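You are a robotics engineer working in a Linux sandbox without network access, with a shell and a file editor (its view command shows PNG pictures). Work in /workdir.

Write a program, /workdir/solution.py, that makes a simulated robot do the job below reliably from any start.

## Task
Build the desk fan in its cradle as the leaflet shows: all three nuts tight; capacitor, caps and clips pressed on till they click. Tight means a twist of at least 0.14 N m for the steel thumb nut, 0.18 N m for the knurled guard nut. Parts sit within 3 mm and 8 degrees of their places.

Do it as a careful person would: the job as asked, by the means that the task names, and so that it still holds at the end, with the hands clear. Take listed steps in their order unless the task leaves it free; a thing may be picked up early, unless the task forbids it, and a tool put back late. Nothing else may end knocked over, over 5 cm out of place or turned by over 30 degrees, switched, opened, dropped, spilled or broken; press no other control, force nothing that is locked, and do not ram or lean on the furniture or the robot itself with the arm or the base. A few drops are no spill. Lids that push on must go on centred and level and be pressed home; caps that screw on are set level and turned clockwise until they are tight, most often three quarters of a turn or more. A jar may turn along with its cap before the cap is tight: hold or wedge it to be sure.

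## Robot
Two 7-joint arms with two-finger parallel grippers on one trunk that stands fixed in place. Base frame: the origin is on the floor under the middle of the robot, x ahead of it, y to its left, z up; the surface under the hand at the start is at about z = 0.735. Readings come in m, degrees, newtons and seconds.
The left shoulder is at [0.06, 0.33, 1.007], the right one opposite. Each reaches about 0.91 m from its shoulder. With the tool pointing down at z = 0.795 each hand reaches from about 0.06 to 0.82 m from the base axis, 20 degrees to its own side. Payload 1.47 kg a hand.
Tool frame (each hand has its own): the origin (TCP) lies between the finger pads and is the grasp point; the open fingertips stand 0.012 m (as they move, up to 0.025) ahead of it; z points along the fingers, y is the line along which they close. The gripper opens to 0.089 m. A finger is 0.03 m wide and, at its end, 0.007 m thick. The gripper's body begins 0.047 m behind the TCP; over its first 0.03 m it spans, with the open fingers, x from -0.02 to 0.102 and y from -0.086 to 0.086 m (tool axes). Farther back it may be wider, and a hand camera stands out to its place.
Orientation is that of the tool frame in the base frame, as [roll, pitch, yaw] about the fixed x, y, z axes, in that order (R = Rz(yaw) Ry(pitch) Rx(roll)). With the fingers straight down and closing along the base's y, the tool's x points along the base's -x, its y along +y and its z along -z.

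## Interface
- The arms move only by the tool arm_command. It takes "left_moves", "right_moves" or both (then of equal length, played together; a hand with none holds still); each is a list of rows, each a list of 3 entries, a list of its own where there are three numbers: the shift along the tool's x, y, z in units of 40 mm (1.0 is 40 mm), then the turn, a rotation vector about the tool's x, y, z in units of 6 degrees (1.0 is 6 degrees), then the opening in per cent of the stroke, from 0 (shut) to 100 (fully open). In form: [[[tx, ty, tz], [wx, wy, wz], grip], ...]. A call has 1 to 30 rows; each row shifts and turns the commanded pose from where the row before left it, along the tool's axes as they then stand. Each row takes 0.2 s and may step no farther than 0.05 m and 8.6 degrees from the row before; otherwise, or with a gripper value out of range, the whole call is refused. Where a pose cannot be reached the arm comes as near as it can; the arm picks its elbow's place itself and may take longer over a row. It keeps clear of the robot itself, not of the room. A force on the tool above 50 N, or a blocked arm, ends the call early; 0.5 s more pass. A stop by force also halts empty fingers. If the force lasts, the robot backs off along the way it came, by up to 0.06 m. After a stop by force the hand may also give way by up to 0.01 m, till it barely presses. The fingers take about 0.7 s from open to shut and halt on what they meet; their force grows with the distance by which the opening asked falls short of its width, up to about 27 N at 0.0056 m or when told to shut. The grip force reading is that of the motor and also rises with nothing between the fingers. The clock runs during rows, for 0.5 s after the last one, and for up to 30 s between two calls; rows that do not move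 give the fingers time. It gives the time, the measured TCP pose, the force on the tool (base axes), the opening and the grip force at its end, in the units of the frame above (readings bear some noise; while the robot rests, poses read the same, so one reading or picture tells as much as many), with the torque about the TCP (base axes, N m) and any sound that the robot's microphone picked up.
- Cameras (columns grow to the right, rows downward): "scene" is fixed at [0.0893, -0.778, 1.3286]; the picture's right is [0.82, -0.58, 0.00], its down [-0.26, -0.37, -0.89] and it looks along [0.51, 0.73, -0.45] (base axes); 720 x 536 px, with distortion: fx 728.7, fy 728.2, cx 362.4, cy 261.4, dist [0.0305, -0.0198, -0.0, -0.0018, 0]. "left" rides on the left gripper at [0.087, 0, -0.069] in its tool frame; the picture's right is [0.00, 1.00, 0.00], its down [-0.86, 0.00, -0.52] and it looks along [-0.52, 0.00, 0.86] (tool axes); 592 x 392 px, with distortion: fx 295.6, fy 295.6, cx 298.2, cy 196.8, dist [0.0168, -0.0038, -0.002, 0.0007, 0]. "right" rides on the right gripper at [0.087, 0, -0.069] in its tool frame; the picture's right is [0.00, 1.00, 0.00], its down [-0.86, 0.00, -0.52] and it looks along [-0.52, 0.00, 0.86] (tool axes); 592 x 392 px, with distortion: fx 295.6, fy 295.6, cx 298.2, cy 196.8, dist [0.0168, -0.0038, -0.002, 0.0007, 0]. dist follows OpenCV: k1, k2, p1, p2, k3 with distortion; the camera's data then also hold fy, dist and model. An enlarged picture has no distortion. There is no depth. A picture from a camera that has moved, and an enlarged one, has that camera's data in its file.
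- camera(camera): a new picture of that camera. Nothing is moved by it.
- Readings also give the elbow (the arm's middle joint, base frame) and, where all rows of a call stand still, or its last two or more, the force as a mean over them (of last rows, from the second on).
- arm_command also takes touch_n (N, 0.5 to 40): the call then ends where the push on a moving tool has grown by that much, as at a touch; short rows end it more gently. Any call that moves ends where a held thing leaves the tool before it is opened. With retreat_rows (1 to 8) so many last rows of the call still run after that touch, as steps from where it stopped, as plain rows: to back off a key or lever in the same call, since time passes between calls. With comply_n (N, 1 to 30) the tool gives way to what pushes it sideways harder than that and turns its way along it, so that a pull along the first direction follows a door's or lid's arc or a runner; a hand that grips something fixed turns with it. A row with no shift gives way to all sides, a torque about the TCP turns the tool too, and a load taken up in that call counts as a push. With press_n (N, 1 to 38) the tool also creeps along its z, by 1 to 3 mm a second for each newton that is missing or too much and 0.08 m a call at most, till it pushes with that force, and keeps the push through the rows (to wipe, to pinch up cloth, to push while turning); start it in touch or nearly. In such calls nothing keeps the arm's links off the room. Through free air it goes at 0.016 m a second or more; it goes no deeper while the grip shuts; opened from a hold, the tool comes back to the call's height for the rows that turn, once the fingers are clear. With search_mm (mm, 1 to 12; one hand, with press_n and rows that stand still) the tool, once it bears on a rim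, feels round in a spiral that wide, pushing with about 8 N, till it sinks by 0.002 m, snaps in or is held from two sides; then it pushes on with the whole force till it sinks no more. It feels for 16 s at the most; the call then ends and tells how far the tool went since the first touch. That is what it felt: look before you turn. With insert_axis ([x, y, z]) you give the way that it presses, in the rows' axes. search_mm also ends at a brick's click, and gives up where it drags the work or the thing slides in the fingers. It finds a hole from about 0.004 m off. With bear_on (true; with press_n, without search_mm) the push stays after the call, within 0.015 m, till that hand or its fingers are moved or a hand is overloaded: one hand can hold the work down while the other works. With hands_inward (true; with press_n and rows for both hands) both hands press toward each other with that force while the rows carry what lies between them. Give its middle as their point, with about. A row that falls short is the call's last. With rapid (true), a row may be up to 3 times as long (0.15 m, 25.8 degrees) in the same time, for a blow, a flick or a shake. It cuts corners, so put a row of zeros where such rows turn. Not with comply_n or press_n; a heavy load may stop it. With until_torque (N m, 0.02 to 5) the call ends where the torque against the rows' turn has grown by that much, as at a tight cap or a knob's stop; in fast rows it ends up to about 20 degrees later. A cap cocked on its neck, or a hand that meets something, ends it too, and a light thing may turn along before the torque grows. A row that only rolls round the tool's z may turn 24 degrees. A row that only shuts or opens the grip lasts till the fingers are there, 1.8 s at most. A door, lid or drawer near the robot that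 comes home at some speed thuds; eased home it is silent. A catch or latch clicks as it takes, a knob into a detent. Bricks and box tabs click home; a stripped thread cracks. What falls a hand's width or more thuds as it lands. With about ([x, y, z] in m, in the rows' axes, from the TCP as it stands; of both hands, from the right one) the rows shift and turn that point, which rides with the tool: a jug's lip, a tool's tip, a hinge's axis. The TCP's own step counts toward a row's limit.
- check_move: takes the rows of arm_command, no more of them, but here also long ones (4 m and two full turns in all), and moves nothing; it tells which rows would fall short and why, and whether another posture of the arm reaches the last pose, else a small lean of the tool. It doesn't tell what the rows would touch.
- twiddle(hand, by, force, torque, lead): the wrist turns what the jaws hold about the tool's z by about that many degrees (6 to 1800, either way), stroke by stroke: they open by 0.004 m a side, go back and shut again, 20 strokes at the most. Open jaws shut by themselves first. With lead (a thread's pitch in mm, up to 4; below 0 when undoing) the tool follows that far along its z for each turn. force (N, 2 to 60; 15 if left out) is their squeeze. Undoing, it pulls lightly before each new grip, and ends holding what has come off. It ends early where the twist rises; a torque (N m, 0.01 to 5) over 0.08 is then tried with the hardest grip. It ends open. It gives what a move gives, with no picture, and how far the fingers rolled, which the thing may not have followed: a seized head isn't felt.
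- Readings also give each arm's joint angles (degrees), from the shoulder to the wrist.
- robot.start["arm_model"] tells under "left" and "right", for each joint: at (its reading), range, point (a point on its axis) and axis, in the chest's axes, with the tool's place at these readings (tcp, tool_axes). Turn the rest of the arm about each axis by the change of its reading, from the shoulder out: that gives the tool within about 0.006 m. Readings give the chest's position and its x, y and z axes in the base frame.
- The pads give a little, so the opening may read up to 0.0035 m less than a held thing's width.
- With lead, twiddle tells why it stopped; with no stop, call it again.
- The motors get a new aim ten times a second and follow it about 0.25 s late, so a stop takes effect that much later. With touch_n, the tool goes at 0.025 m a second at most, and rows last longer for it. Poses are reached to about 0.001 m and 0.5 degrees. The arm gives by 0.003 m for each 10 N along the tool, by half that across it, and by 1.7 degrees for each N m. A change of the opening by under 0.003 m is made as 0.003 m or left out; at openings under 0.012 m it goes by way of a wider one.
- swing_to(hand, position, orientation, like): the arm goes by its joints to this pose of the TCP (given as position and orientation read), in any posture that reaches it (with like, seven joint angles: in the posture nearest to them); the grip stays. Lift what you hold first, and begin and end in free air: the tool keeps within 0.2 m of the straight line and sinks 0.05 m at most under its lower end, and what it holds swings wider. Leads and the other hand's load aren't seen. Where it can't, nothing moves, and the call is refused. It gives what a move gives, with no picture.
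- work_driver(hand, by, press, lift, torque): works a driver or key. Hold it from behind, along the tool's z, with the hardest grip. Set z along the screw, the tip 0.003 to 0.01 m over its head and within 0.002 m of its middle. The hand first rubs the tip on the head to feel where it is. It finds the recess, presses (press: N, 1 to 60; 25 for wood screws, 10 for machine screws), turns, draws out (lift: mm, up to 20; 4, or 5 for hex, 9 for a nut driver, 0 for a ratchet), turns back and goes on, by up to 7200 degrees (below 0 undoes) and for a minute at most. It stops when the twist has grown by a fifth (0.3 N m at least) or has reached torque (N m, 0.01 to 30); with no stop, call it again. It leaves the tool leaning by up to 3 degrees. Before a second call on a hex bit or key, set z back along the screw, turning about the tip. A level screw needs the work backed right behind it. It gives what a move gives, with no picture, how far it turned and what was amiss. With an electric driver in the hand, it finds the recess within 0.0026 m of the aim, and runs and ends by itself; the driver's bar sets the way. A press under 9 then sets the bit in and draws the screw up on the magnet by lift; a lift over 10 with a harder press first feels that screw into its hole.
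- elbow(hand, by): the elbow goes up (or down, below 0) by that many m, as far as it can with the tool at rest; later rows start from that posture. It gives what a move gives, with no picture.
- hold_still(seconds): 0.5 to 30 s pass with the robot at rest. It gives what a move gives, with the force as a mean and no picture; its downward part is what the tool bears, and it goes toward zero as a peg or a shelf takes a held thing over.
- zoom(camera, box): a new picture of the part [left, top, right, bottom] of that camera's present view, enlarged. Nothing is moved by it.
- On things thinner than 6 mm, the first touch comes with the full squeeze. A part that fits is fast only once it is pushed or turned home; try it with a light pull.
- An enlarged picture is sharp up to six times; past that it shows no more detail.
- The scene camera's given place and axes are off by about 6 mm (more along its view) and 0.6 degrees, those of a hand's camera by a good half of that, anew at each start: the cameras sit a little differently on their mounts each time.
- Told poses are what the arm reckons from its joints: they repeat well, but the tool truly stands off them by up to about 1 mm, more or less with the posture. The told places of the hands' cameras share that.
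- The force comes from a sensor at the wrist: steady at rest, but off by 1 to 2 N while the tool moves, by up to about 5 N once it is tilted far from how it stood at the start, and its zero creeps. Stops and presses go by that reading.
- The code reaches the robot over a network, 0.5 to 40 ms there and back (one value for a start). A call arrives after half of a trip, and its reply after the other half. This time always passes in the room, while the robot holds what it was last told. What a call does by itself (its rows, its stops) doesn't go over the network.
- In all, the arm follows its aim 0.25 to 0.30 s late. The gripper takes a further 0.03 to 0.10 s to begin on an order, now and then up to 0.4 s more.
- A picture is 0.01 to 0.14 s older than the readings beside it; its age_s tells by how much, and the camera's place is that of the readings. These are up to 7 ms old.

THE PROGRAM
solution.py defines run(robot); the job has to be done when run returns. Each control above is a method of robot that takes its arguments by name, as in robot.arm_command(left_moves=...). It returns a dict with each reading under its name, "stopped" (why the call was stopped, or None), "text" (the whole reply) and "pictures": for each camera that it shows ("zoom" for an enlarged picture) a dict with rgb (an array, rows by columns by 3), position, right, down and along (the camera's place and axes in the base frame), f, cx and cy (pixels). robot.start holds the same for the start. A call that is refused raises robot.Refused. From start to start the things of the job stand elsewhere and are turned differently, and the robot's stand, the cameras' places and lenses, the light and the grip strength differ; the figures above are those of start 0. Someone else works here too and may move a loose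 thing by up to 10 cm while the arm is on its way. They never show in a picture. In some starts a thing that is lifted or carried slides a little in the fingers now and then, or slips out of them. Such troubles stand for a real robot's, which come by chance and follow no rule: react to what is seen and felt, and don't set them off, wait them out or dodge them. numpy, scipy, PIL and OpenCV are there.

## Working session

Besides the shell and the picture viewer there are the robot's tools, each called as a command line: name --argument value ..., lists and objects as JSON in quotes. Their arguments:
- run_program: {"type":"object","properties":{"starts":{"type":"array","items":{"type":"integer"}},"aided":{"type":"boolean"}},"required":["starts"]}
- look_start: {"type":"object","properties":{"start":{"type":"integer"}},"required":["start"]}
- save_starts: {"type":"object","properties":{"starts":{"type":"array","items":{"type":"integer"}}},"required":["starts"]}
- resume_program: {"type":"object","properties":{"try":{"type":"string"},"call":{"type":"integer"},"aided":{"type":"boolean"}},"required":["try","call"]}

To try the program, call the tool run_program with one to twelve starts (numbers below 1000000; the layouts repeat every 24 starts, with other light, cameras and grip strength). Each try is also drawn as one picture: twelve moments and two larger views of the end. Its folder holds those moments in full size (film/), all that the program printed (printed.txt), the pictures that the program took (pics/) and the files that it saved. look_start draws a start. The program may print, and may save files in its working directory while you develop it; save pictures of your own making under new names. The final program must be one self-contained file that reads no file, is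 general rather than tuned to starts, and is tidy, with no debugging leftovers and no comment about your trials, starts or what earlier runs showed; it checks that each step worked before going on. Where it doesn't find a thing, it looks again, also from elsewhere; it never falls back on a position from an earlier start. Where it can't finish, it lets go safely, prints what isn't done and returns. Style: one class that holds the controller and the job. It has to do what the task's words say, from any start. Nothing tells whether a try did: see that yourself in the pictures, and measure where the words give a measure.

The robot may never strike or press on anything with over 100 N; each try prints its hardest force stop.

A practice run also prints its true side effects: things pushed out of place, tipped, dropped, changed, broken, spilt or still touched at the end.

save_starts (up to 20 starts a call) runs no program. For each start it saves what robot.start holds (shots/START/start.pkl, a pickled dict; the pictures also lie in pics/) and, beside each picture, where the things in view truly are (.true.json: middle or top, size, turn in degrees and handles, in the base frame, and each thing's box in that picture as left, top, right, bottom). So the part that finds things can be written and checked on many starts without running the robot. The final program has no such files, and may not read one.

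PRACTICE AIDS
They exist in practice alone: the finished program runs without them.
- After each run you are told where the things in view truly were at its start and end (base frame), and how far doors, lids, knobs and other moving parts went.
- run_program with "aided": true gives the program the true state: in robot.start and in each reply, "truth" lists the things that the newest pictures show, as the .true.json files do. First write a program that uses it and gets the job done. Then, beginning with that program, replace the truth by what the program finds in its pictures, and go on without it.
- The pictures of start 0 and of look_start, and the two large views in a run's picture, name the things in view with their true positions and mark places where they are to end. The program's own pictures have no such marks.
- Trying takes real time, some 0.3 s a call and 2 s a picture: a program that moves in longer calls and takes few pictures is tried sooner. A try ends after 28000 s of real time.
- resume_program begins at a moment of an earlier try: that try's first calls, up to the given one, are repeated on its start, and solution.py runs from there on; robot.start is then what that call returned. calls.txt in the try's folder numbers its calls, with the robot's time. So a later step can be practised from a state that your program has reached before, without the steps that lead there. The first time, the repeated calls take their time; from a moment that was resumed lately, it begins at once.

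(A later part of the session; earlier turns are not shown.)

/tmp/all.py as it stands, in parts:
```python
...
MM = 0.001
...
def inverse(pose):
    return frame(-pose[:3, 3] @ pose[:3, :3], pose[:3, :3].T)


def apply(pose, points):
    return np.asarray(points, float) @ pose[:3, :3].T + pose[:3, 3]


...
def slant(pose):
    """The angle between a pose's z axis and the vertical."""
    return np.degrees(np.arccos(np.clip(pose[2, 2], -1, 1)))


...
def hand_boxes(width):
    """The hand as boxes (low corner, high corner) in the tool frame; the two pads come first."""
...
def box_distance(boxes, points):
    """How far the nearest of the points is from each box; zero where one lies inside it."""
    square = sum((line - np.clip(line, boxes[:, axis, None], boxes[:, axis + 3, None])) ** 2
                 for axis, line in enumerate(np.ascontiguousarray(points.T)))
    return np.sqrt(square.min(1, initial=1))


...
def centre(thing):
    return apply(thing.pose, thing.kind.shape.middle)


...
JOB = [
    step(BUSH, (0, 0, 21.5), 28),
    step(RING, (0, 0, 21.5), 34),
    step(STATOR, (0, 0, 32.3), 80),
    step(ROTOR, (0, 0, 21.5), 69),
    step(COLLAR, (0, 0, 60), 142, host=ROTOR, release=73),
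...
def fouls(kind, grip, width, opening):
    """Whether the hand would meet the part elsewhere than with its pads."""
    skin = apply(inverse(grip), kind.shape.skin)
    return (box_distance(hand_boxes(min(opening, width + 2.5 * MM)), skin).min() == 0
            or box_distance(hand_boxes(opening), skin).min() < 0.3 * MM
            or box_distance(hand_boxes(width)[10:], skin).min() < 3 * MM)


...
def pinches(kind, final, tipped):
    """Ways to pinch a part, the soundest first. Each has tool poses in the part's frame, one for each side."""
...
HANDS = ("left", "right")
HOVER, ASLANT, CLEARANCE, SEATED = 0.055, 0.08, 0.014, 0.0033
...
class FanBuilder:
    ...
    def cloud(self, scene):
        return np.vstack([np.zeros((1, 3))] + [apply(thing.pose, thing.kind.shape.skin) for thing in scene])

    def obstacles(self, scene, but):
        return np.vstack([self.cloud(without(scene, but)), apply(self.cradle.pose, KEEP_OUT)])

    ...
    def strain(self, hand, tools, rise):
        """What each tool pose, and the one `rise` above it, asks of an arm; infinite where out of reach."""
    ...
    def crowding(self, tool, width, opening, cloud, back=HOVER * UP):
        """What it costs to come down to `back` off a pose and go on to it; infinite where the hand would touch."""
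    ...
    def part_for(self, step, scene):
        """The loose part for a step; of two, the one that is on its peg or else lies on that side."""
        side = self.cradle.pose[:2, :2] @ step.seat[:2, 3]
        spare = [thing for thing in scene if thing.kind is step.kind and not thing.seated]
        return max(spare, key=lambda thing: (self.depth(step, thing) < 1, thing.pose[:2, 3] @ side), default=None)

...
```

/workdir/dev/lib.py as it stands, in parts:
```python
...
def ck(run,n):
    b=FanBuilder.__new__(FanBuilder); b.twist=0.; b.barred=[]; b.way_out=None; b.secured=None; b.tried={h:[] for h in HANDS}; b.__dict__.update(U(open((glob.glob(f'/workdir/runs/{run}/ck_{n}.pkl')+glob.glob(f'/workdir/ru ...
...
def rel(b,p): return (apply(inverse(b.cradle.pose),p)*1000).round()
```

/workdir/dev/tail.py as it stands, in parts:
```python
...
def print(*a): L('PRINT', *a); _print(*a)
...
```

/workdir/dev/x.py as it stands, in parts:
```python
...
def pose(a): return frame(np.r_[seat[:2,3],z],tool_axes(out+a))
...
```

```bash
cd /workdir; wc -l src/*; cat /tmp/t72.py; cat src/d_parts.py
```

```text
  105 src/a_head.py
  137 src/b_shape.py
  110 src/c_hand.py
  288 src/d_parts.py
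  298 src/e_vision.py
  204 src/f_control.py
  246 src/g_look.py
  150 src/h_plan.py
  353 src/i_job.py
 1891 total
exec(open('/workdir/dev/lib.py').read())
import collections
for n in (0,):
    b=ck('032_start72/',n); th=b.part_for(JOB[10],b.things); cloud=b.obstacles(b.things,th); cloud=cloud[np.linalg.norm(cloud-th.pose[:3,3],axis=1)<.3]
    print(n,rel(b,centre(th)),th.pose[:3,:3].round(2).tolist(),overhung(th.kind,th.pose,cloud))
    C=collections.Counter(); ok=[]
    for way in pinches(th.kind,False,True):
        for i,g in enumerate(way.grips):
            T=th.pose@g; S=[b.strain(h,T[None],HOVER)[0] for h in HANDS]
            if min(S)==np.inf: C['strain']+=1; continue
            op=way.width+5*MM
            if fouls(th.kind,g,way.width,op): C['foul']+=1; continue
            if b.crowding(T,way.width,op,cloud[:0].reshape(0,3))==np.inf: C['table']+=1; continue
            boxes=np.vstack([hand_boxes(way.width)[:2],hand_boxes(op)]); gaps=box_distance(boxes,apply(inverse(T),cloud))
            c=b.crowding(T,way.width,op,cloud); c2=b.crowding(T,way.width,op,cloud,-ASLANT*T[:3,2])
            ok.append((min(gaps[:4].min()-.6*MM,gaps[4:].min()-2*MM),way.tilt,way.offset,way.floor*1e3,way.width*1e3,round(attitude(T)[1]),round(180-slant(T)),(gaps*1e3).round()[:14].tolist(),rel(b,T[:3,3]),c,c2,np.round(S,1).tolist()))
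    print(C,len(ok))
    for o in [o for o in ok if o[3]>9]: print('  ',round(o[0]*1e3,1),*o[1:])
# ---------------------------------------------------------------- the parts

def tube(radius, height, bore, bevel=0.75):
    return solid(lathe([(radius, 0), (radius, height)], bore, bevel))


def cap(radius, shoulder, top_radius, height, bore, *more):
    return solid(lathe([(radius, 0), (radius, shoulder), (top_radius, height)]), hoop(bore, 0), *more)


def cradle_shape():
    studs = [lathe([(5.8, 21.7), (5.8, 41.3), (2.4, 41.3), (2.4, 85.4), (1.4, 87.9)], at=(x, 0)) for x in (-48, 48)]
    screws = [hoop(3.1, 17.1, (x, y)) for x in (-62, 62) for y in (-42, 58)]
    return solid(lathe([(27.7, 16), (27.7, 21.9)]), block(-55.6, 55.6, -7.5, 7.5, 16, 21.7),
                 lathe([(9.5, 21.9), (9.5, 27.3), (8.1, 28.1)]), block(-20.1, 20.1, 38.9, 61.1, 16, 22.5),
                 *studs, *screws, dict(skin=crate(-70, 70, -50, 65, 0, 16), boxes=[(-70, -50, 0, 70, 65, 15.9)]))


def stator_shape():
    body = lathe([(23.7, 0), (25.4, 2), (25.4, 8), (27.9, 8), (27.9, 28), (25.4, 28), (25.4, 34), (23.7, 36)], 20.6)
    ears = [lathe([(8.3, 8), (8.3, 28)], 2.9, 0.8, (x, 0)) for x in (-48, 48)]
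    return solid(body, *ears, *both_ways(26, 44, -6.9, 6.9, 8, 28))


def rotor_shape():
    return solid(lathe([(4, 0), (4, 12), (6, 12), (6, 18), (16.7, 18), (16.7, 20.8), (16.7, 35.5), (16.7, 38.3),
                        (3.9, 38.3), (3.9, 93.3), (3.1, 93.3), (3.1, 118.5), (2, 120)]))


def bell_shape():
    body = lathe([(27.9, 0), (27.9, 5), (12.8, 5), (12.8, 21), (19.6, 21), (19.6, 24), (9, 24), (9, 37.8),
                  (8, 39.3)], 4.2, 0.5)
    ears = [lathe([(8.3, 0), (8.3, 5)], 3.4, 0.6, (x, 0)) for x in (-48, 48)]
    return solid(body, *ears, *both_ways(26, 44, -6.9, 6.9, 0, 5), block(-13.4, 13.4, -6, 6, 24, 26))


def rear_guard_shape():
    pins = [lathe([(2.8, 28.9), (2.8, 42.4), (1.8, 44.4)], at=(x, 0)) for x in (-96, 96)]
    plate = lines(rectangle(-25.1, 25.1, -23.1, 23.1, 2.4) + rectangle(-13.65, 13.65, -9.43, 9.43, 2.4))
    return solid(lathe([(85.4, 17.4), (85.4, 29)], 81.8), plate, *pins, *both_ways(84, 105, -9, 9, 26, 28.9),
                 dict(skin=shell([(10, 0), (25, 0), (50, 4), (74, 11), (83, 19)])))


def front_guard_shape():
    ears = [lathe([(9, 0), (9, 2.7)], 3.5, 0.5, (x, 0)) for x in (-96.2, 96.2)]
    knob = lathe([(23.2, 25.5), (23.2, 28), (13.1, 28), (13.1, 37.2), (12, 38.7)])
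    return solid(lathe([(85.9, 0), (85.9, 9)], 82.2), knob, *ears,
                 dict(skin=shell([(23, 28), (47, 25.5), (74, 18), (84, 9)])))


def propeller_shape():
    outline = np.array([(12, -8.5), (49.5, -28.3), (60, -24.6), (70, -4), (70, 4), (60, 24.6), (49.5, 28.5), (12, 8.5)])
    outline = np.c_[outline, 8.8 - 0.225 * outline[:, 1]]
    inside = np.vstack([(1 - t) * outline[[0, -1]].mean(0) + t * lines(zip(outline, outline[1:]))["points"]
                        for t in np.linspace(0.1, 1, 10)])
    blades = [dict(lines(zip(blade, blade[1:])), skin=inside @ spin.T)
              for spin in (turn(angle * UP) for angle in (0, 120, 240)) for blade in [outline @ spin.T]]
    return solid(lathe([(13.9, 0), (13.9, 18)], 3.1, 0.5), *blades)


STANDING, LYING, UPSIDE_DOWN = (0, 0, 0), (0, 90, 0), (0, 180, 0)


def resting(kind, tipped, level=TABLE):
    """The pose of a part that lies on the bench, or at another level, after a turn."""
    axes = turn(tipped)
    return frame((level - (kind.shape.skin @ axes.T)[:, 2].min()) * UP, axes)


def loose(kind, pose, score):
    """A part that has been seen; it is `ready` once a way from there to its seat is known."""
    return Record(kind=kind, pose=pose, score=score, seated=False, ready=False)


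def distinct(sightings):
    """The best of the sightings at each place, the best first."""
    found = []
    for thing in sorted(sightings, key=lambda thing: -thing.score):
        if all(np.linalg.norm(centre(other) - centre(thing)) > 1.3 * thing.kind.shape.radius for other in found):
            found.append(thing)
    return found


def centre(thing):
    return apply(thing.pose, thing.kind.shape.middle)


def underside(thing):
    return apply(thing.pose, thing.kind.shape.skin)[:, 2].min()


def kind(name, shape, colour, spot, period=0, width=0, band=(0, 0), stem=(), **more):
    """A sort of part, which repeats every `period` degrees round its axis.

    Its colour shows on the circle `spot` (radius, height) and at the heights `stem` on its axis.
    Its edges show with some `clarity`. It is pinched where it is `width` wide, on the `band` of heights, with the
    fingertips at the band's foot and at least `bite` mm of it between the pads.
    """
    spot = MM * (circle(*spot, spacing=8, least=12) if len(spot) == 2 else spot)
    usual = dict(out=0.0, yaws=range(0, 360, 15), tilt=25, count=1, rests=[STANDING], clarity=1.0, bite=4.4)
    return Record(name=name, shape=shape, colour=colour, spot=spot, period=period,
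                  trace=np.vstack([spot, np.outer(stem, MM * UP)]),
                  width=width * MM, band=np.multiply(band, MM), **{**usual, **more})


COLOURS = dict(  # ranges of hue (degrees), saturation and value
    steel=((0, 360), (0, 0.2), (0.3, 1)),
    white=((0, 360), (0, 0.24), (0.55, 1)),
    black=((0, 360), (0, 0.3), (0, 0.58)),
    grey=((0, 360), (0, 0.25), (0.15, 1)),
    red=((340, 372), (0.4, 1), (0.25, 1)),
    orange=((12, 34), (0.28, 1), (0.3, 1)),
    bronze=((20, 54), (0.31, 1), (0.15, 1)),
    wood=((22, 48), (0.2, 0.65), (0.4, 1)),
    yellow=((43, 66), (0.45, 1), (0.35, 1)),
    green=((95, 150), (0.3, 1), (0.2, 1)),
    blue=((185, 220), (0.22, 1), (0.4, 1)))

CRADLE = kind("cradle", cradle_shape(), "steel", (19, 21.9), 360)
STAND = kind("wooden stand", tube(22, 16, 4.3, 0), "wood", (14, 16))
BUSH = kind("bronze bush", tube(7, 12, 4.3), "bronze", (5.8, 11.5), 0, 14, (7.3, 12))
RING = kind("oil wick ring", tube(17, 8, 10.9, 0), "yellow", (14, 7), 0, 34, (1.5, 8))
STATOR = kind("stator", stator_shape(), "orange", (23, 35), 180, 55.8, (11, 28))
ROTOR = kind("rotor", rotor_shape(), "grey", (9, 29), 0, 7.6, (66, 92), stem=range(45, 116, 5),
             tilt=61, rests=[STANDING, LYING], clarity=0.65, bite=12)
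COLLAR = kind("thrust collar", tube(9, 10, 4.25), "red", (7, 9), 0, 18, (1.5, 10))
SLEEVE = kind("spacer sleeve", tube(6.3, 12, 3), "black", (4.5, 9), 0, 12.6, (2, 12), count=2)
BELL = kind("end bell", bell_shape(), "steel", (16.5, 23), 180, 18, (27.5, 38))
NUT = kind("thumb nut", solid(lathe([(6, 0), (6, 3), (9.8, 3), (9.8, 12)], 2.9, 0.75)), "steel", (6.7, 11), 0,
           20, (2, 12), tilt=12, count=2)
CAPACITOR = kind("capacitor", solid(block(-17, 17, -8, 8, 0, 26)), "black", crate(-12, 12, -4, 4, 5, 21, 9),
                 180, 34, (10, 26), yaws=(90, 270), rests=[(90, 0, 0), STANDING])
REAR_GUARD = kind("rear guard", rear_guard_shape(), "white", (19.5, 2), 180, 5, (21, 29), out=83 * MM,
                  clarity=1.2)
GUARD_NUT = kind("guard nut", tube(17.7, 11, 9.4), "white", (13.5, 10), 0, 36, (2, 11), tilt=12, clarity=0.9)
PROPELLER = kind("propeller", propeller_shape(), "blue", (9, 16), 120, 28, (12.8, 18), bite=3.5)
SPINNER = kind("spinner cap", cap(11, 12.5, 9, 14.7, 3.2), "orange", (6, 10), 0, 22, (3, 12.5))
FRONT_GUARD = kind("front guard", front_guard_shape(), "white", (17, 27), 180, 26.2, (29.5, 37.5), clarity=1.1)
CLIP = kind("guard clip", cap(7.1, 13.4, 5.5, 15.8, 3), "green", (4, 11), 0, 14.2, (4, 13.4), count=2, clarity=0.8)
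BADGE = kind("badge cap", cap(19, 12, 17, 14, 13.3, hoop(11, 14.3)), "blue", (15.5, 12), 0, 38, (2.5, 12))
LOOSE = [REAR_GUARD, FRONT_GUARD, PROPELLER, STATOR, BELL, STAND, BADGE, GUARD_NUT, RING, SPINNER, COLLAR, CLIP,
         ROTOR, BUSH, NUT, CAPACITOR, SLEEVE]


def step(kind, seat, entry, yaw=0, host=CRADLE, release=None, finish=None):
    """One part's place in the cradle. Its base meets its peg or hole on `host` at the height `entry`."""
    return Record(kind=kind, seat=upright(np.multiply(seat, MM), yaw), entry=entry * MM, host=host,
                  release=(release or seat[2]) * MM, finish=finish)


JOB = [
    step(BUSH, (0, 0, 21.5), 28),
    step(RING, (0, 0, 21.5), 34),
    step(STATOR, (0, 0, 32.3), 80),
    step(ROTOR, (0, 0, 21.5), 69),
    step(COLLAR, (0, 0, 60), 142, host=ROTOR, release=73),
    step(SLEEVE, (48, 0, 60.3), 88),
    step(SLEEVE, (-48, 0, 60.3), 88),
    step(BELL, (0, 0, 72.3), 142, host=ROTOR),
    step(NUT, (48, 0, 77.3), 88, release=81, finish=0.14),
    step(NUT, (-48, 0, 77.3), 88, release=81, finish=0.14),
    step(CAPACITOR, (0, 50, 16), 23, release=16.7, finish="click"),
    step(REAR_GUARD, (0, 0, 96), 142),
    step(GUARD_NUT, (0, 0, 98.5), 142, release=105, finish=0.18),
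    step(PROPELLER, (0, 0, 113), 142, yaw=180, host=ROTOR),
    step(SPINNER, (0, 0, 133), 142, host=PROPELLER, release=134, finish="click"),
    step(FRONT_GUARD, (0, 0, 125.3), 150, host=REAR_GUARD),
    step(CLIP, (96, 0, 129.7), 141, host=REAR_GUARD, release=130.5, finish="click"),
    step(CLIP, (-96, 0, 129.7), 141, host=REAR_GUARD, release=130.5, finish="click"),
    step(BADGE, (0, 0, 154.7), 164, host=FRONT_GUARD, release=156, finish="click"),
]

BOARD = np.array([-70, -50, 0, 70, 65, 16]) * MM

# Room kept free of the hands, in the cradle's frame: the leaflet behind it and the neighbours' things at both sides.
LEAFLET = crate(-235, 225, 0, 0, 0, 290, 10) @ turn([18, 0, 0]).T + [0, -209, 0]
NEIGHBOURS = [(-620, -425, -220, -5, 0, 140), (-620, -440, -5, 150, 0, 40), (412, 640, -20, 210, 0, 30)]
KEEP_OUT = MM * np.vstack([LEAFLET] + [crate(*box, 10) for box in NEIGHBOURS])


def fouls(kind, grip, width, opening):
    """Whether the hand would meet the part elsewhere than with its pads."""
    skin = apply(inverse(grip), kind.shape.skin)
    return (box_distance(hand_boxes(min(opening, width + 2.5 * MM)), skin).min() == 0
            or box_distance(hand_boxes(opening), skin).min() < 0.3 * MM
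            or box_distance(hand_boxes(width)[10:], skin).min() < 3 * MM)


def overhung(kind, pose, cloud):
    """Whether something stands over a part on the bench or the board, so that it cannot be lifted straight up."""
    skin = apply(pose, kind.shape.skin)
    above = cloud[(cloud[:, 2] > skin[:, 2].max() + 0.01) & (skin[:, 2].min() < TABLE + 0.02)]
    return np.any(cKDTree(skin[:, :2]).query(above[:, :2], distance_upper_bound=3 * MM)[0] < 1)


def upended(kind):
    """The half turn that puts a part upside down in its own place."""
    return turned(np.eye(4), UPSIDE_DOWN, kind.shape.middle)


def among(thing, *things):
    return any(thing is other for other in things)


def without(things, *gone):
    return [thing for thing in things if not among(thing, *gone)]


def reversible(kind):
    """Whether a part looks the same upside down."""
    return among(kind, BUSH, RING, STATOR, COLLAR, SLEEVE, CAPACITOR, GUARD_NUT)


def broad(kind):
    """Whether a part is a guard or the propeller, which show far from their middles and never rest on edge."""
    return kind.shape.radius > 0.065


def tumbles(kind):
    """The ways in which a part may rest on the bench after a fall."""
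    if among(kind, NUT, SPINNER, CLIP, BADGE):
        return [STANDING, LYING, UPSIDE_DOWN]
    if among(kind, BUSH, COLLAR, SLEEVE, GUARD_NUT):
        return [STANDING, LYING]
    return kind.rests + [LYING] * (kind is CAPACITOR)


def attitudes(kind):
    """Turns that cover the ways in which a part may lie on other things."""
    pace = 30 if kind.shape.radius < 0.025 else 15
    most = 45 if broad(kind) else 90 if reversible(kind) or kind is ROTOR else 180
    return [turn(tilt * heading(side)) @ turn(yaw * UP) for tilt in range(0, most + 1, pace)
            for side in np.linspace(0, 360, int(1 + 359 * np.sin(np.radians(tilt)) / pace), endpoint=False)
            for yaw in range(0, kind.period or 1, 30)]


def slides(kind):
    """How a part may slide in the fingers: along the tool's x and z (mm), round its y and round the part's own axis."""
    depths = np.arange(-5, max(np.ptp(kind.band) / MM, 5) + 1, 5)
    return [*product((0, -4, 4), depths, (0, -10, 10), [0]),
            *product([0], (0, 12), range(-65, 66, 6) if kind is ROTOR else [], [0]),
            *product([0], (0, 5), [0], twists(kind)[1:])]


def twists(kind):
    """Turns round its own axis that would show on a part; none comes first."""
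    return sorted(range(-35, 36, 7), key=abs) if kind.period else [0]


def holds(kind, final, tipped):
    """Where a part can be pinched: each hold's frame in the part, width, band of heights, tilts and cost.

    Only the first does for the final place. A part that is `tipped` over may be taken from its base or by its ends.
    """
    tilts = [tilt for tilt in range(-96, 97, 12) if not final or abs(tilt) <= kind.tilt]
    across, height = 2 * kind.shape.skin[:, 0].max(), 2 * kind.shape.middle[2]
    found = [(np.eye(4), kind.width, kind.band, tilts, 0)]
    if final:
        return found
    if kind is ROTOR:
        return found + [(frame(0.028 * UP, turn(rest)), across, (-0.01, 0.01), tilts, -3)
                        for rest in (STANDING, UPSIDE_DOWN)]
    if kind is CAPACITOR:
        found.append((spun(90), 16 * MM, kind.band, tilts, 2))
    if tipped:
        found += [(upended(kind) @ place, *rest) for place, *rest in found]
    if tipped and LYING in tumbles(kind):
        found += [(frame(kind.shape.middle, turn([side, 0, 0])), height, (2 * MM - across / 2, across / 2),
                   tilts if kind.period else [0], 3) for side in (-90, 90)]
    return found


def pinches(kind, final, tipped):
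    """Ways to pinch a part, the soundest first. Each has tool poses in the part's frame, one for each side."""
    ways, spins = [], np.array([spun(yaw) for yaw in kind.yaws])
    for place, width, (low, high), tilts, usual in holds(kind, final, tipped):
        floors = {low} if final or low > 0.011 else {low, low + 3 * MM, 1.5 * MM, -4 * MM, -9 * MM}
        for tilt, offset, floor, out in product(tilts, (0, -4, 4, -8, 8, -12, 12), floors, {kind.out, -kind.out}):
            axes, tip = tool_axes(0, tilt), tip_reach(width)
            grip = frame((offset * MM, out, floor + PAD * abs(axes[2, 0])) - tip * axes[:, 2], axes)
            line = apply(inverse(grip), np.outer(np.arange(max(floor, min(low, 0)), high, 0.5 * MM), UP))
            contact = np.sum((np.abs(line[:, 0]) < PAD - 3.5 * MM + 2 * MM * (not final)) & (line[:, 2] < tip)) / 2
            if contact >= kind.bite * (1 if final else 0.65):
                cost = usual + abs(tilt) / 12 + abs(offset) / 6 + (floor != low)
                cost += 12 / contact + 6 * (contact < kind.bite)
                ways.append(Record(cost=cost, tilt=tilt, offset=offset, floor=floor, width=width,
                                   grips=spins @ place @ grip))
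    return sorted(ways, key=lambda way: way.cost)
```

```bash
cd /workdir; cat src/h_plan.py; cat src/c_hand.py
```

```text
    # ------------------------------------------------------------ planning

    def strain(self, hand, tools, rise):
        """What each tool pose, and the one `rise` above it, asks of an arm; infinite where out of reach."""
        shoulder = self.shoulder[hand]
        length = np.maximum(stretch(shoulder, tools), stretch(shoulder, shifted(tools, rise * UP)))
        twist = np.abs(wrap(bearing(tools[:, :3, 1]) + 90 - bearing(wrist_line(shoulder, tools))))
        across = np.maximum(-SIDE[hand] * tools[:, 1, 3], 0)
        fine = ((length < ARM_LENGTH) & (twist < 163) & (across < 0.22)
                & (np.abs(tools[:, 2, 1]) < 0.2) & (tools[:, 2, 2] < -0.45))
        return np.where(fine, np.maximum(length - 0.6, 0) * 30 + (twist / 160) ** 2 + 5 * across, np.inf)

    def repeats(self, hand, tools):
        """How often a hand has already tried to grip about like each of the tool poses, in this step."""
        return sum((np.linalg.norm((tools - tried)[:, :3, 3], axis=1) < 0.015)
                   & (np.linalg.norm((tools - tried)[:, :3, :3], axis=(1, 2)) < 0.6) for tried in self.tried[hand])

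    def crowding(self, tool, width, opening, cloud, back=HOVER * UP):
        """What it costs to come down to `back` off a pose and go on to it; infinite where the hand would touch."""
        boxes = np.vstack([hand_boxes(width)[:2], hand_boxes(opening)])
        middles, halves = apply(tool, (boxes[:, :3] + boxes[:, 3:]) / 2), (boxes[:, 3:] - boxes[:, :3]) / 2
        low, high = (middles + sign * halves @ np.abs(tool[:3, :3].T) for sign in (-1, 1))
        if low[:4, 2].min() < TABLE + MM or low[4:, 2].min() < TABLE + 4 * MM:
            return np.inf
        if len(cloud) > 2000 and self.crowding(tool, width, opening, cloud[::17], back) == np.inf:
            return np.inf
        low, high, gaps = low.min(0) - 0.007, high.max(0) + 0.007, np.full(len(boxes), 0.01)
        cloud = cloud[np.all((cloud > low + np.minimum(back, 0)) & (cloud < high + np.maximum(back, 0)), axis=1)]
        rises = np.arange(0, cloud[:, 2].max(initial=0) - low[2] - back[2], 0.012)
        for shift in [*np.linspace(0 * back, back, 5, endpoint=False), *back + np.outer(rises, UP)]:
            cloud = cloud[cloud[:, 2] > low[2] + shift[2]]
            gaps = np.minimum(gaps, box_distance(boxes, apply(inverse(tool), cloud - shift)))
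            if gaps[:4].min() < 0.6 * MM or gaps[4:].min() < 2 * MM:
                return np.inf
        return (max(5 * MM - gaps[:4].min(), 0) + max(7 * MM - gaps[4:].min(), 0)) / (2 * MM)

    def plan(self, thing, start, goal, scene, rise=None):
        """The cheapest way to take a thing from one pose to another among the things of a scene, or None.

        With `rise` the goal is its final place, which it has to enter from that much higher. Without it the hand
        may also slip in aslant, along its fingers, under what overhangs the thing.
        """
        kind, cloud, best = thing.kind, self.obstacles(scene, thing), Record(cost=np.inf)
        clouds = [cloud[np.linalg.norm(cloud - pose[:3, 3], axis=1) < 0.3] for pose in (start, goal)]
        matching = np.subtract.outer(kind.yaws, kind.yaws) % (kind.period or 1) == 0
        limit, covered = np.inf, overhung(kind, start, clouds[0])
        approaches = [False] * (not covered) + [True] * (rise is None)
        for way in pinches(kind, rise is not None, slant(start) > 45):
            if way.cost > min(best.cost, limit):
                break
            tools = start @ way.grips, goal @ way.grips
            corners = tools[1][:, 2, 3] + tools[1][:, 2, 2] * tip_reach(way.width) - PAD * np.abs(tools[1][:, 2, 0])
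            fall = np.maximum(TABLE + 1.5 * MM - corners, 0)
            tools[1][:, 2, 3] += fall
            falling = np.where(fall < 0.011, fall / MM, np.inf)
            strains = {hand: (self.strain(hand, tools[0], HOVER) + 4 * self.repeats(hand, tools[0]),
                              self.strain(hand, tools[1], rise or 0.03) + falling) for hand in HANDS}
            for aslant, gap in product(approaches, (5 * MM, 2.5 * MM)):
                opening = way.width + 2 * gap
                backs = -ASLANT * tools[0][:, :3, 2] if aslant else np.tile(HOVER * UP, (len(way.grips), 1))

                @cache
                def crowd(side, index):
                    back = backs[index] if side == 0 or goal is start else HOVER * UP
                    cost = self.crowding(tools[side][index], way.width, opening, clouds[side], back)
                    if cost == np.inf or side == 1:
                        return cost
                    caught = aslant and overhung(kind, shifted(start, back * (1, 1, 0)), clouds[0])
                    return np.inf if caught or fouls(kind, way.grips[index], way.width, opening) else cost

                for hand, (taking, placing) in strains.items():
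                    costs = np.add.outer(taking, placing) + way.cost + 0.3 * (hand != self.working)
                    costs += 10 * aslant + (gap < 4 * MM)
                    pairs = np.argwhere(matching & (costs < best.cost))
                    for cost, a, b in sorted((costs[a, b], a, b) for a, b in pairs):
                        cost += crowd(0, a) if cost < best.cost else 0
                        cost += crowd(1, b) if cost < best.cost else 0
                        if cost < best.cost and self.reaches(hand, tools[0][a]) and self.reaches(hand, tools[1][b]):
                            best = Record(cost=cost, hand=hand, way=way, grip=way.grips[a], opening=opening,
                                          back=backs[a], goal=tools[1][b] @ inverse(way.grips[a]))
                            limit = min(limit, max(way.cost + 2.5, cost - 6))
        return best if best.cost < np.inf else None

    def seat(self, step):
        """Where a step's part belongs; what goes on the rear guard's pins follows that guard's twist."""
        return self.cradle.pose @ spun(self.twist * (step.host is REAR_GUARD)) @ step.seat

    def plan_step(self, step, thing, start, scene):
        goal = shifted(self.seat(step), (step.release - step.seat[2, 3]) * UP)
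        return self.plan(thing, start, goal, scene, step.entry - step.release + CLEARANCE)

    def free_spots(self, thing):
        """Places well within reach, and clear of the finished fan, where a thing can be set down; the best first."""
        fan = Record(kind=REAR_GUARD, pose=self.cradle.pose)
        tree = cKDTree(np.vstack([self.obstacles(self.things + [fan], thing), *self.barred])[:, :2])
        spots = np.array(list(product(np.arange(0.37, 0.66, 0.02), np.arange(-0.34, 0.35, 0.02))))
        room = np.minimum(tree.query(spots)[0] - thing.kind.shape.radius, 0.06)
        aside = np.minimum(np.linalg.norm(spots - self.cradle.pose[:2, 3], axis=1), 0.24)
        worth = room + 0.15 * aside - 0.05 * np.linalg.norm(spots - (0.48, thing.pose[1, 3] / 2), axis=1)
        return [np.r_[spots[k], 0] for k in np.argsort(-worth)[:24:8] if room[k] > 0.005]

    def plan_relay(self, step, thing, now, then):
        """A way to set a thing down where it can later be taken to its seat, or else where it can be turned up."""
        kind, spots = thing.kind, self.free_spots(thing)
        if not self.plan(thing, thing.pose, thing.pose, now):
            return None
        stand = [(STANDING, yaw) for yaw in ((90, 0, 45, 135) if kind.period else (0,))]
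        lie = [(way_up, yaw) for way_up in tumbles(kind) if 90 in way_up for yaw in range(0, 360, 45)]
        stand = stand if kind is not ROTOR and slant(thing.pose) < 135 else []
        lie = lie if kind is ROTOR or slant(thing.pose) > 45 else []
        shift = [(UPSIDE_DOWN, 0)] * int(slant(thing.pose) > 135)
        for spot, (way_up, yaw) in [*product(spots, stand), *product(spots[:2], lie), *product(spots, shift)]:
            rest = upright(spot, yaw) @ resting(kind, way_up)
            rest = shifted(rest, (spot - apply(rest, kind.shape.middle)) * (1, 1, 0))
            if way_up is UPSIDE_DOWN:
                onward = np.linalg.norm((spot - centre(thing))[:2]) > 0.03
            elif way_up is STANDING or kind is ROTOR:
                onward = self.plan_step(step, thing, rest, then)
            else:
                onward = self.plan(thing, rest, upright(spot + TABLE * UP, yaw), now)
            plan = onward and self.plan(thing, thing.pose, rest, now)
            if plan:
                return plan
        return None

    def part_for(self, step, scene):
        """The loose part for a step; of two, the one that is on its peg or else lies on that side."""
        side = self.cradle.pose[:2, :2] @ step.seat[:2, 3]
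        spare = [thing for thing in scene if thing.kind is step.kind and not thing.seated]
        return max(spare, key=lambda thing: (self.depth(step, thing) < 1, thing.pose[:2, 3] @ side), default=None)

    def depth(self, step, thing):
        """How far a thing that is squarely on a step's peg has still to go down; infinite where it is not on it."""
        off = inverse(self.seat(step)) @ thing.pose
        turned_by = abs(wrap(bearing(off[:3, 0]), thing.kind.period or 1))
        square = np.linalg.norm(off[:2, 3]) < 2.5 * MM and slant(off) < 6 and turned_by < 6
        return off[2, 3] if square and off[2, 3] < step.entry - step.seat[2, 3] else np.inf

    def steps_left(self):
        return JOB[sum(thing.seated for thing in self.things if thing is not self.cradle):]

    def foresee(self):
        """Each step that is left, with its part and with the things as they will stand by then."""
        scene = self.things
        for step in self.steps_left():
            thing = self.part_for(step, scene)
            if thing:
                yield step, thing, scene
            scene = without(scene, thing) + [Record(kind=step.kind, pose=self.seat(step), seated=True)]
# ---------------------------------------------------------------- arm and hand

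STROKE = 0.0887
WRIST_BACK, WRIST_SIDE, ARM_LENGTH = 0.247, 0.076, 0.642
PAD = 15 * MM
CAMERA = frame((0.08665, 0, -0.0696), turn([0, -31.15, 0]) @ turn(90 * UP))


def tip_reach(width):
    """How far the fingertips stand ahead of the TCP at an opening."""
    return np.interp(width / MM, [0, 11, 22, 31, 40, 51, 62, 75, 89],
                     [24.6, 25.1, 25.1, 24.8, 24.1, 22.8, 20.7, 17.2, 12.3]) * MM


@cache
def hand_boxes(width):
    """The hand as boxes (low corner, high corner) in the tool frame; the two pads come first."""
    half, tip = width / MM / 2, tip_reach(width) / MM
    finger = [(15, half, half + 7, tip - 40, tip), (9, half + 7, half + 13, tip - 45, tip - 8),
              (15, half, half + 19, -47, tip - 37), (8, half, half + 34, -60, tip - 47),
              (8, half, half + 51, -85, tip - 59)]
    boxes = [(-x, min(s * y0, s * y1), z0, x, max(s * y0, s * y1), z1)
             for x, y0, y1, z0, z1 in finger for s in (-1, 1)]
    boxes += [(-27, -53, -90, 27, 53, -45), (-40, -53, -300, 40, 53, -90), (-57, -16, -121, -27, 16, -81),
              (74, -16, -101, 104, 16, -65), (90, -16, -101, 113, 16, -76), (27, -7, -130, 90, 7, -85)]
    return np.array(boxes) * MM


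def finger_shape(width):
    """The fingers as a shape that hides things from the hand's camera."""
    return Record(tubes=[], boxes=hand_boxes(width)[:10] + np.array([-1, -0.4, -1, 1, 0.4, 0.6]) * MM)


def box_distance(boxes, points):
    """How far the nearest of the points is from each box; zero where one lies inside it."""
    square = sum((line - np.clip(line, boxes[:, axis, None], boxes[:, axis + 3, None])) ** 2
                 for axis, line in enumerate(np.ascontiguousarray(points.T)))
    return np.sqrt(square.min(1, initial=1))


@cache
def hand_skin(width):
    """Points on the hand's surface, in the tool frame."""
    return MM * np.vstack([crate(*box[[0, 3, 1, 4, 2, 5]], 15) for box in hand_boxes(width) / MM])


def tool_axes(azimuth, tilt=0.0):
    """Fingers down with the camera towards the azimuth; a tilt above zero lowers the camera."""
    return turn(azimuth * UP) @ np.diag([1.0, -1.0, -1.0]) @ turn([0, -tilt, 0])


def facing(point, azimuth, tilt, distance):
    """The tool pose from which the hand's camera looks at a point."""
    axes = tool_axes(azimuth, tilt)
    return frame(point - axes @ apply(CAMERA, distance * UP), axes)


def attitude(tool):
    """A tool's lean from straight down and its azimuth with that lean taken out."""
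    swing = lean(tool[:3, 2], -UP)
    return swing, bearing(turn(-swing) @ tool[:3, 0])


def wrist_line(shoulder, tool):
    return tool[..., :3, 3] - WRIST_BACK * tool[..., :3, 2] - shoulder


def stretch(shoulder, tool):
    """How long upper arm and forearm have to be together for a tool pose."""
    line = wrist_line(shoulder, tool)
    along = np.sum(line * tool[..., :3, 2], axis=-1)
    return np.hypot(along, np.sqrt(np.sum(line ** 2, axis=-1) - along ** 2) - WRIST_SIDE)


def wrist_turn(shoulder, tool):
    """About how far the last joint stands from the middle of its range."""
    return wrap(attitude(tool)[1] - bearing(wrist_line(shoulder, tool)))


def chain(model, angles):
    """Tool pose, joint points and joint axes in the chest frame."""
    pose, points, axes = np.eye(4), [], []
    for point, axis, angle in zip(np.array(model["point"]), np.array(model["axis"]), angles - model["at"]):
        points.append(apply(pose, point))
        axes.append(pose[:3, :3] @ axis)
        spin = cv2.Rodrigues(np.radians(angle) * axis / np.linalg.norm(axis))[0]
        pose = pose @ frame(point - spin @ point, spin)
    return pose @ frame(model["tcp"], np.transpose(model["tool_axes"])), np.array(points), np.array(axes)


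def solve_arm(model, goal):
    """Joint angles with the elbow up for a tool pose in the chest frame, or None."""
    shoulder, sense = np.array(model["point"][0]), np.sign(model["axis"][0][2])
    angles = np.array([sense * bearing(wrist_line(shoulder, goal)), 20, 0, 105, 0, 55,
                       -sense * wrist_turn(shoulder, goal)])
    free = [0, 1, 3, 4, 5, 6]
    for _ in range(50):
        pose, points, axes = chain(model, angles)
        error = np.r_[goal[:3, 3] - pose[:3, 3], 0.3 * np.radians(rotation_vector(goal @ inverse(pose)))]
        if np.linalg.norm(error) < 0.5 * MM:
            low, high = np.transpose(model["range"])
            return angles if np.all((angles > low + 8) & (angles < high - 8)) else None
        jacobian = np.c_[np.cross(axes, pose[:3, 3] - points), 0.3 * axes].T[:, free]
        step = np.degrees(jacobian.T @ np.linalg.solve(jacobian @ jacobian.T + 1e-4 * np.eye(6), error))
        angles[free] += step * min(1, 15 / np.abs(step).max())
    return None
```

```bash
cd /workdir; cat > /tmp/t72b.py <<'E'
exec(open('/workdir/dev/lib.py').read())
import collections
b=ck('032_start72/',0); th=b.part_for(JOB[10],b.things); cloud=b.obstacles(b.things,th); cloud=cloud[np.linalg.norm(cloud-th.pose[:3,3],axis=1)<.3]
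print(rel(b,centre(th)),th.pose[:3,:3].round(2).tolist(), slant(th.pose))
for way in pinches(th.kind,False,True):
    if way.floor<9e-3 or abs(way.tilt)<60 or way.offset not in (0,4,-4): continue
    for i,g in enumerate(way.grips):
        T=th.pose@g; S=[b.strain(h,T[None],HOVER)[0] for h in HANDS]
        if T[2,2]>-0.45: continue
        op=way.width+5*MM
        boxes=np.vstack([hand_boxes(way.width)[:2],hand_boxes(op)]); gaps=box_distance(boxes,apply(inverse(T),cloud))
        print(way.tilt,way.offset,round(way.floor*1e3),round(way.width*1e3),i,'tcp in part',(g[:3,3]*1e3).round(),'S',np.round(S,1),'foul',fouls(th.kind,g,way.width,op),'tab',b.crowding(T,way.width,op,cloud[:0].reshape(0,3)),'gap',(gaps[:4].min()*1e3).round(1),(gaps[4:].min()*1e3).round(1),rel(b,T[:3,3]))
E
OMP_NUM_THREADS=1 python3 /tmp/t72b.py
```

```text
[-39. -70.   8.] [[0.44, -0.0, -0.9], [-0.9, 0.0, -0.44], [0.0, 1.0, -0.0]] 90.00000000027242
-60 4 10 34 1 tcp in part [ 0. 17. 35.] S [0.6 inf] foul False tab inf gap 0.0 0.0 [-49. -50.  25.]
60 -4 10 34 0 tcp in part [ 0. 17. 35.] S [0.2 0. ] foul False tab inf gap 0.0 0.0 [-49. -50.  25.]
-60 4 10 34 0 tcp in part [ 0. 17. -9.] S [inf inf] foul False tab inf gap 5.7 0.0 [-30. -90.  25.]
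60 -4 10 34 1 tcp in part [ 0. 17. -9.] S [inf inf] foul False tab inf gap 5.7 11.1 [-30. -90.  25.]
-72 4 10 34 1 tcp in part [ 0. 19. 32.] S [0.6 inf] foul False tab inf gap 0.0 0.0 [-48. -53.  27.]
72 -4 10 34 0 tcp in part [ 0. 19. 32.] S [0.2 0. ] foul False tab inf gap 0.0 0.0 [-48. -53.  27.]
-72 4 10 34 0 tcp in part [ 0. 19. -6.] S [inf inf] foul False tab inf gap 5.6 10.2 [-31. -87.  27.]
72 -4 10 34 1 tcp in part [ 0. 19. -6.] S [inf inf] foul False tab inf gap 5.6 10.2 [-31. -87.  27.]
-60 4 13 34 1 tcp in part [ 0. 17. 38.] S [0.6 inf] foul False tab inf gap 0.0 0.0 [-50. -47.  25.]
60 -4 13 34 0 tcp in part [ 0. 17. 38.] S [0.2 0. ] foul False tab inf gap 0.0 0.0 [-50. -47.  25.]
-60 4 13 34 0 tcp in part [  0.  17. -12.] S [inf inf] foul False tab inf gap 8.2 0.0 [-28. -92.  25.]
60 -4 13 34 1 tcp in part [  0.  17. -12.] S [inf inf] foul False tab inf gap 8.2 11.7 [-28. -92.  25.]
-84 4 10 34 1 tcp in part [ 0. 20. 27.] S [1.5 inf] foul False tab 0.0 gap 0.0 0.0 [-46. -57.  28.]
84 -4 10 34 0 tcp in part [ 0. 20. 27.] S [1.  0.6] foul False tab 0.0 gap 0.0 0.0 [-46. -57.  28.]
-84 4 10 34 0 tcp in part [ 0. 20. -1.] S [inf inf] foul False tab 0.0 gap 5.5 8.8 [-33. -83.  28.]
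84 -4 10 34 1 tcp in part [ 0. 20. -1.] S [inf inf] foul False tab 0.0 gap 5.5 8.8 [-33. -83.  28.]
-72 4 13 34 1 tcp in part [ 0. 19. 35.] S [0.6 inf] foul False tab inf gap 0.0 0.0 [-49. -50.  27.]
72 -4 13 34 0 tcp in part [ 0. 19. 35.] S [0.2 0. ] foul False tab inf gap 0.0 0.0 [-49. -50.  27.]
-72 4 13 34 0 tcp in part [ 0. 19. -9.] S [inf inf] foul False tab inf gap 8.1 11.4 [-30. -89.  27.]
72 -4 13 34 1 tcp in part [ 0. 19. -9.] S [inf inf] foul False tab inf gap 8.1 11.4 [-30. -89.  27.]
-96 0 10 34 1 tcp in part [ 0. 24. 22.] S [inf inf] foul False tab 0.0 gap 0.0 0.0 [-43. -61.  32.]
96 0 10 34 0 tcp in part [ 0. 24. 22.] S [inf inf] foul False tab 0.0 gap 0.0 0.0 [-43. -61.  32.]
-96 0 10 34 0 tcp in part [ 0. 24.  4.] S [inf inf] foul False tab 0.0 gap 4.7 7.3 [-35. -78.  32.]
96 0 10 34 1 tcp in part [ 0. 24.  4.] S [inf inf] foul False tab 0.0 gap 4.7 7.0 [-35. -78.  32.]
-96 4 10 34 1 tcp in part [ 0. 20. 22.] S [inf inf] foul False tab 0.0 gap 0.0 0.0 [-43. -61.  28.]
96 -4 10 34 0 tcp in part [ 0. 20. 22.] S [inf inf] foul False tab 0.0 gap 0.0 0.0 [-43. -61.  28.]
-96 4 10 34 0 tcp in part [ 0. 20.  4.] S [inf inf] foul False tab 0.0 gap 4.4 7.0 [-35. -78.  28.]
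96 -4 10 34 1 tcp in part [ 0. 20.  4.] S [inf inf] foul False tab 0.0 gap 4.4 5.9 [-35. -78.  28.]
-84 4 13 34 1 tcp in part [ 0. 20. 30.] S [1.5 inf] foul False tab 0.0 gap 0.0 0.0 [-47. -54.  28.]
84 -4 13 34 0 tcp in part [ 0. 20. 30.] S [1.  0.5] foul False tab 0.0 gap 0.0 0.0 [-47. -54.  28.]
-84 4 13 34 0 tcp in part [ 0. 20. -4.] S [inf inf] foul False tab 0.0 gap 8.0 11.5 [-32. -85.  28.]
84 -4 13 34 1 tcp in part [ 0. 20. -4.] S [inf inf] foul False tab 0.0 gap 8.0 11.5 [-32. -85.  28.]
-96 0 13 34 1 tcp in part [ 0. 24. 25.] S [inf inf] foul False tab 0.0 gap 0.0 0.0 [-45. -59.  32.]
96 0 13 34 0 tcp in part [ 0. 24. 25.] S [inf inf] foul False tab 0.0 gap 0.0 0.0 [-45. -59.  32.]
-96 0 13 34 0 tcp in part [ 0. 24.  1.] S [inf inf] foul False tab 0.0 gap 7.1 9.8 [-34. -81.  32.]
96 0 13 34 1 tcp in part [ 0. 24.  1.] S [inf inf] foul False tab 0.0 gap 7.1 5.8 [-34. -81.  32.]
-96 4 13 34 1 tcp in part [ 0. 20. 25.] S [inf inf] foul False tab 0.0 gap 0.0 0.0 [-45. -59.  28.]
96 -4 13 34 0 tcp in part [ 0. 20. 25.] S [inf inf] foul False tab 0.0 gap 0.0 0.0 [-45. -59.  28.]
-96 4 13 34 0 tcp in part [ 0. 20.  1.] S [inf inf] foul False tab 0.0 gap 6.7 9.5 [-34. -81.  28.]
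96 -4 13 34 1 tcp in part [ 0. 20.  1.] S [inf inf] foul False tab 0.0 gap 6.7 4.6 [-34. -81.  28.]
-60 0 10 34 1 tcp in part [ 0. 21. 35.] S [0.6 inf] foul False tab inf gap 0.0 0.0 [-49. -50.  29.]
60 0 10 34 0 tcp in part [ 0. 21. 35.] S [0.2 0. ] foul False tab inf gap 0.0 0.0 [-49. -50.  29.]
-60 0 10 34 0 tcp in part [ 0. 21. -9.] S [inf inf] foul False tab inf gap 5.6 0.2 [-30. -90.  29.]
60 0 10 34 1 tcp in part [ 0. 21. -9.] S [inf inf] foul False tab inf gap 5.6 11.4 [-30. -90.  29.]
```

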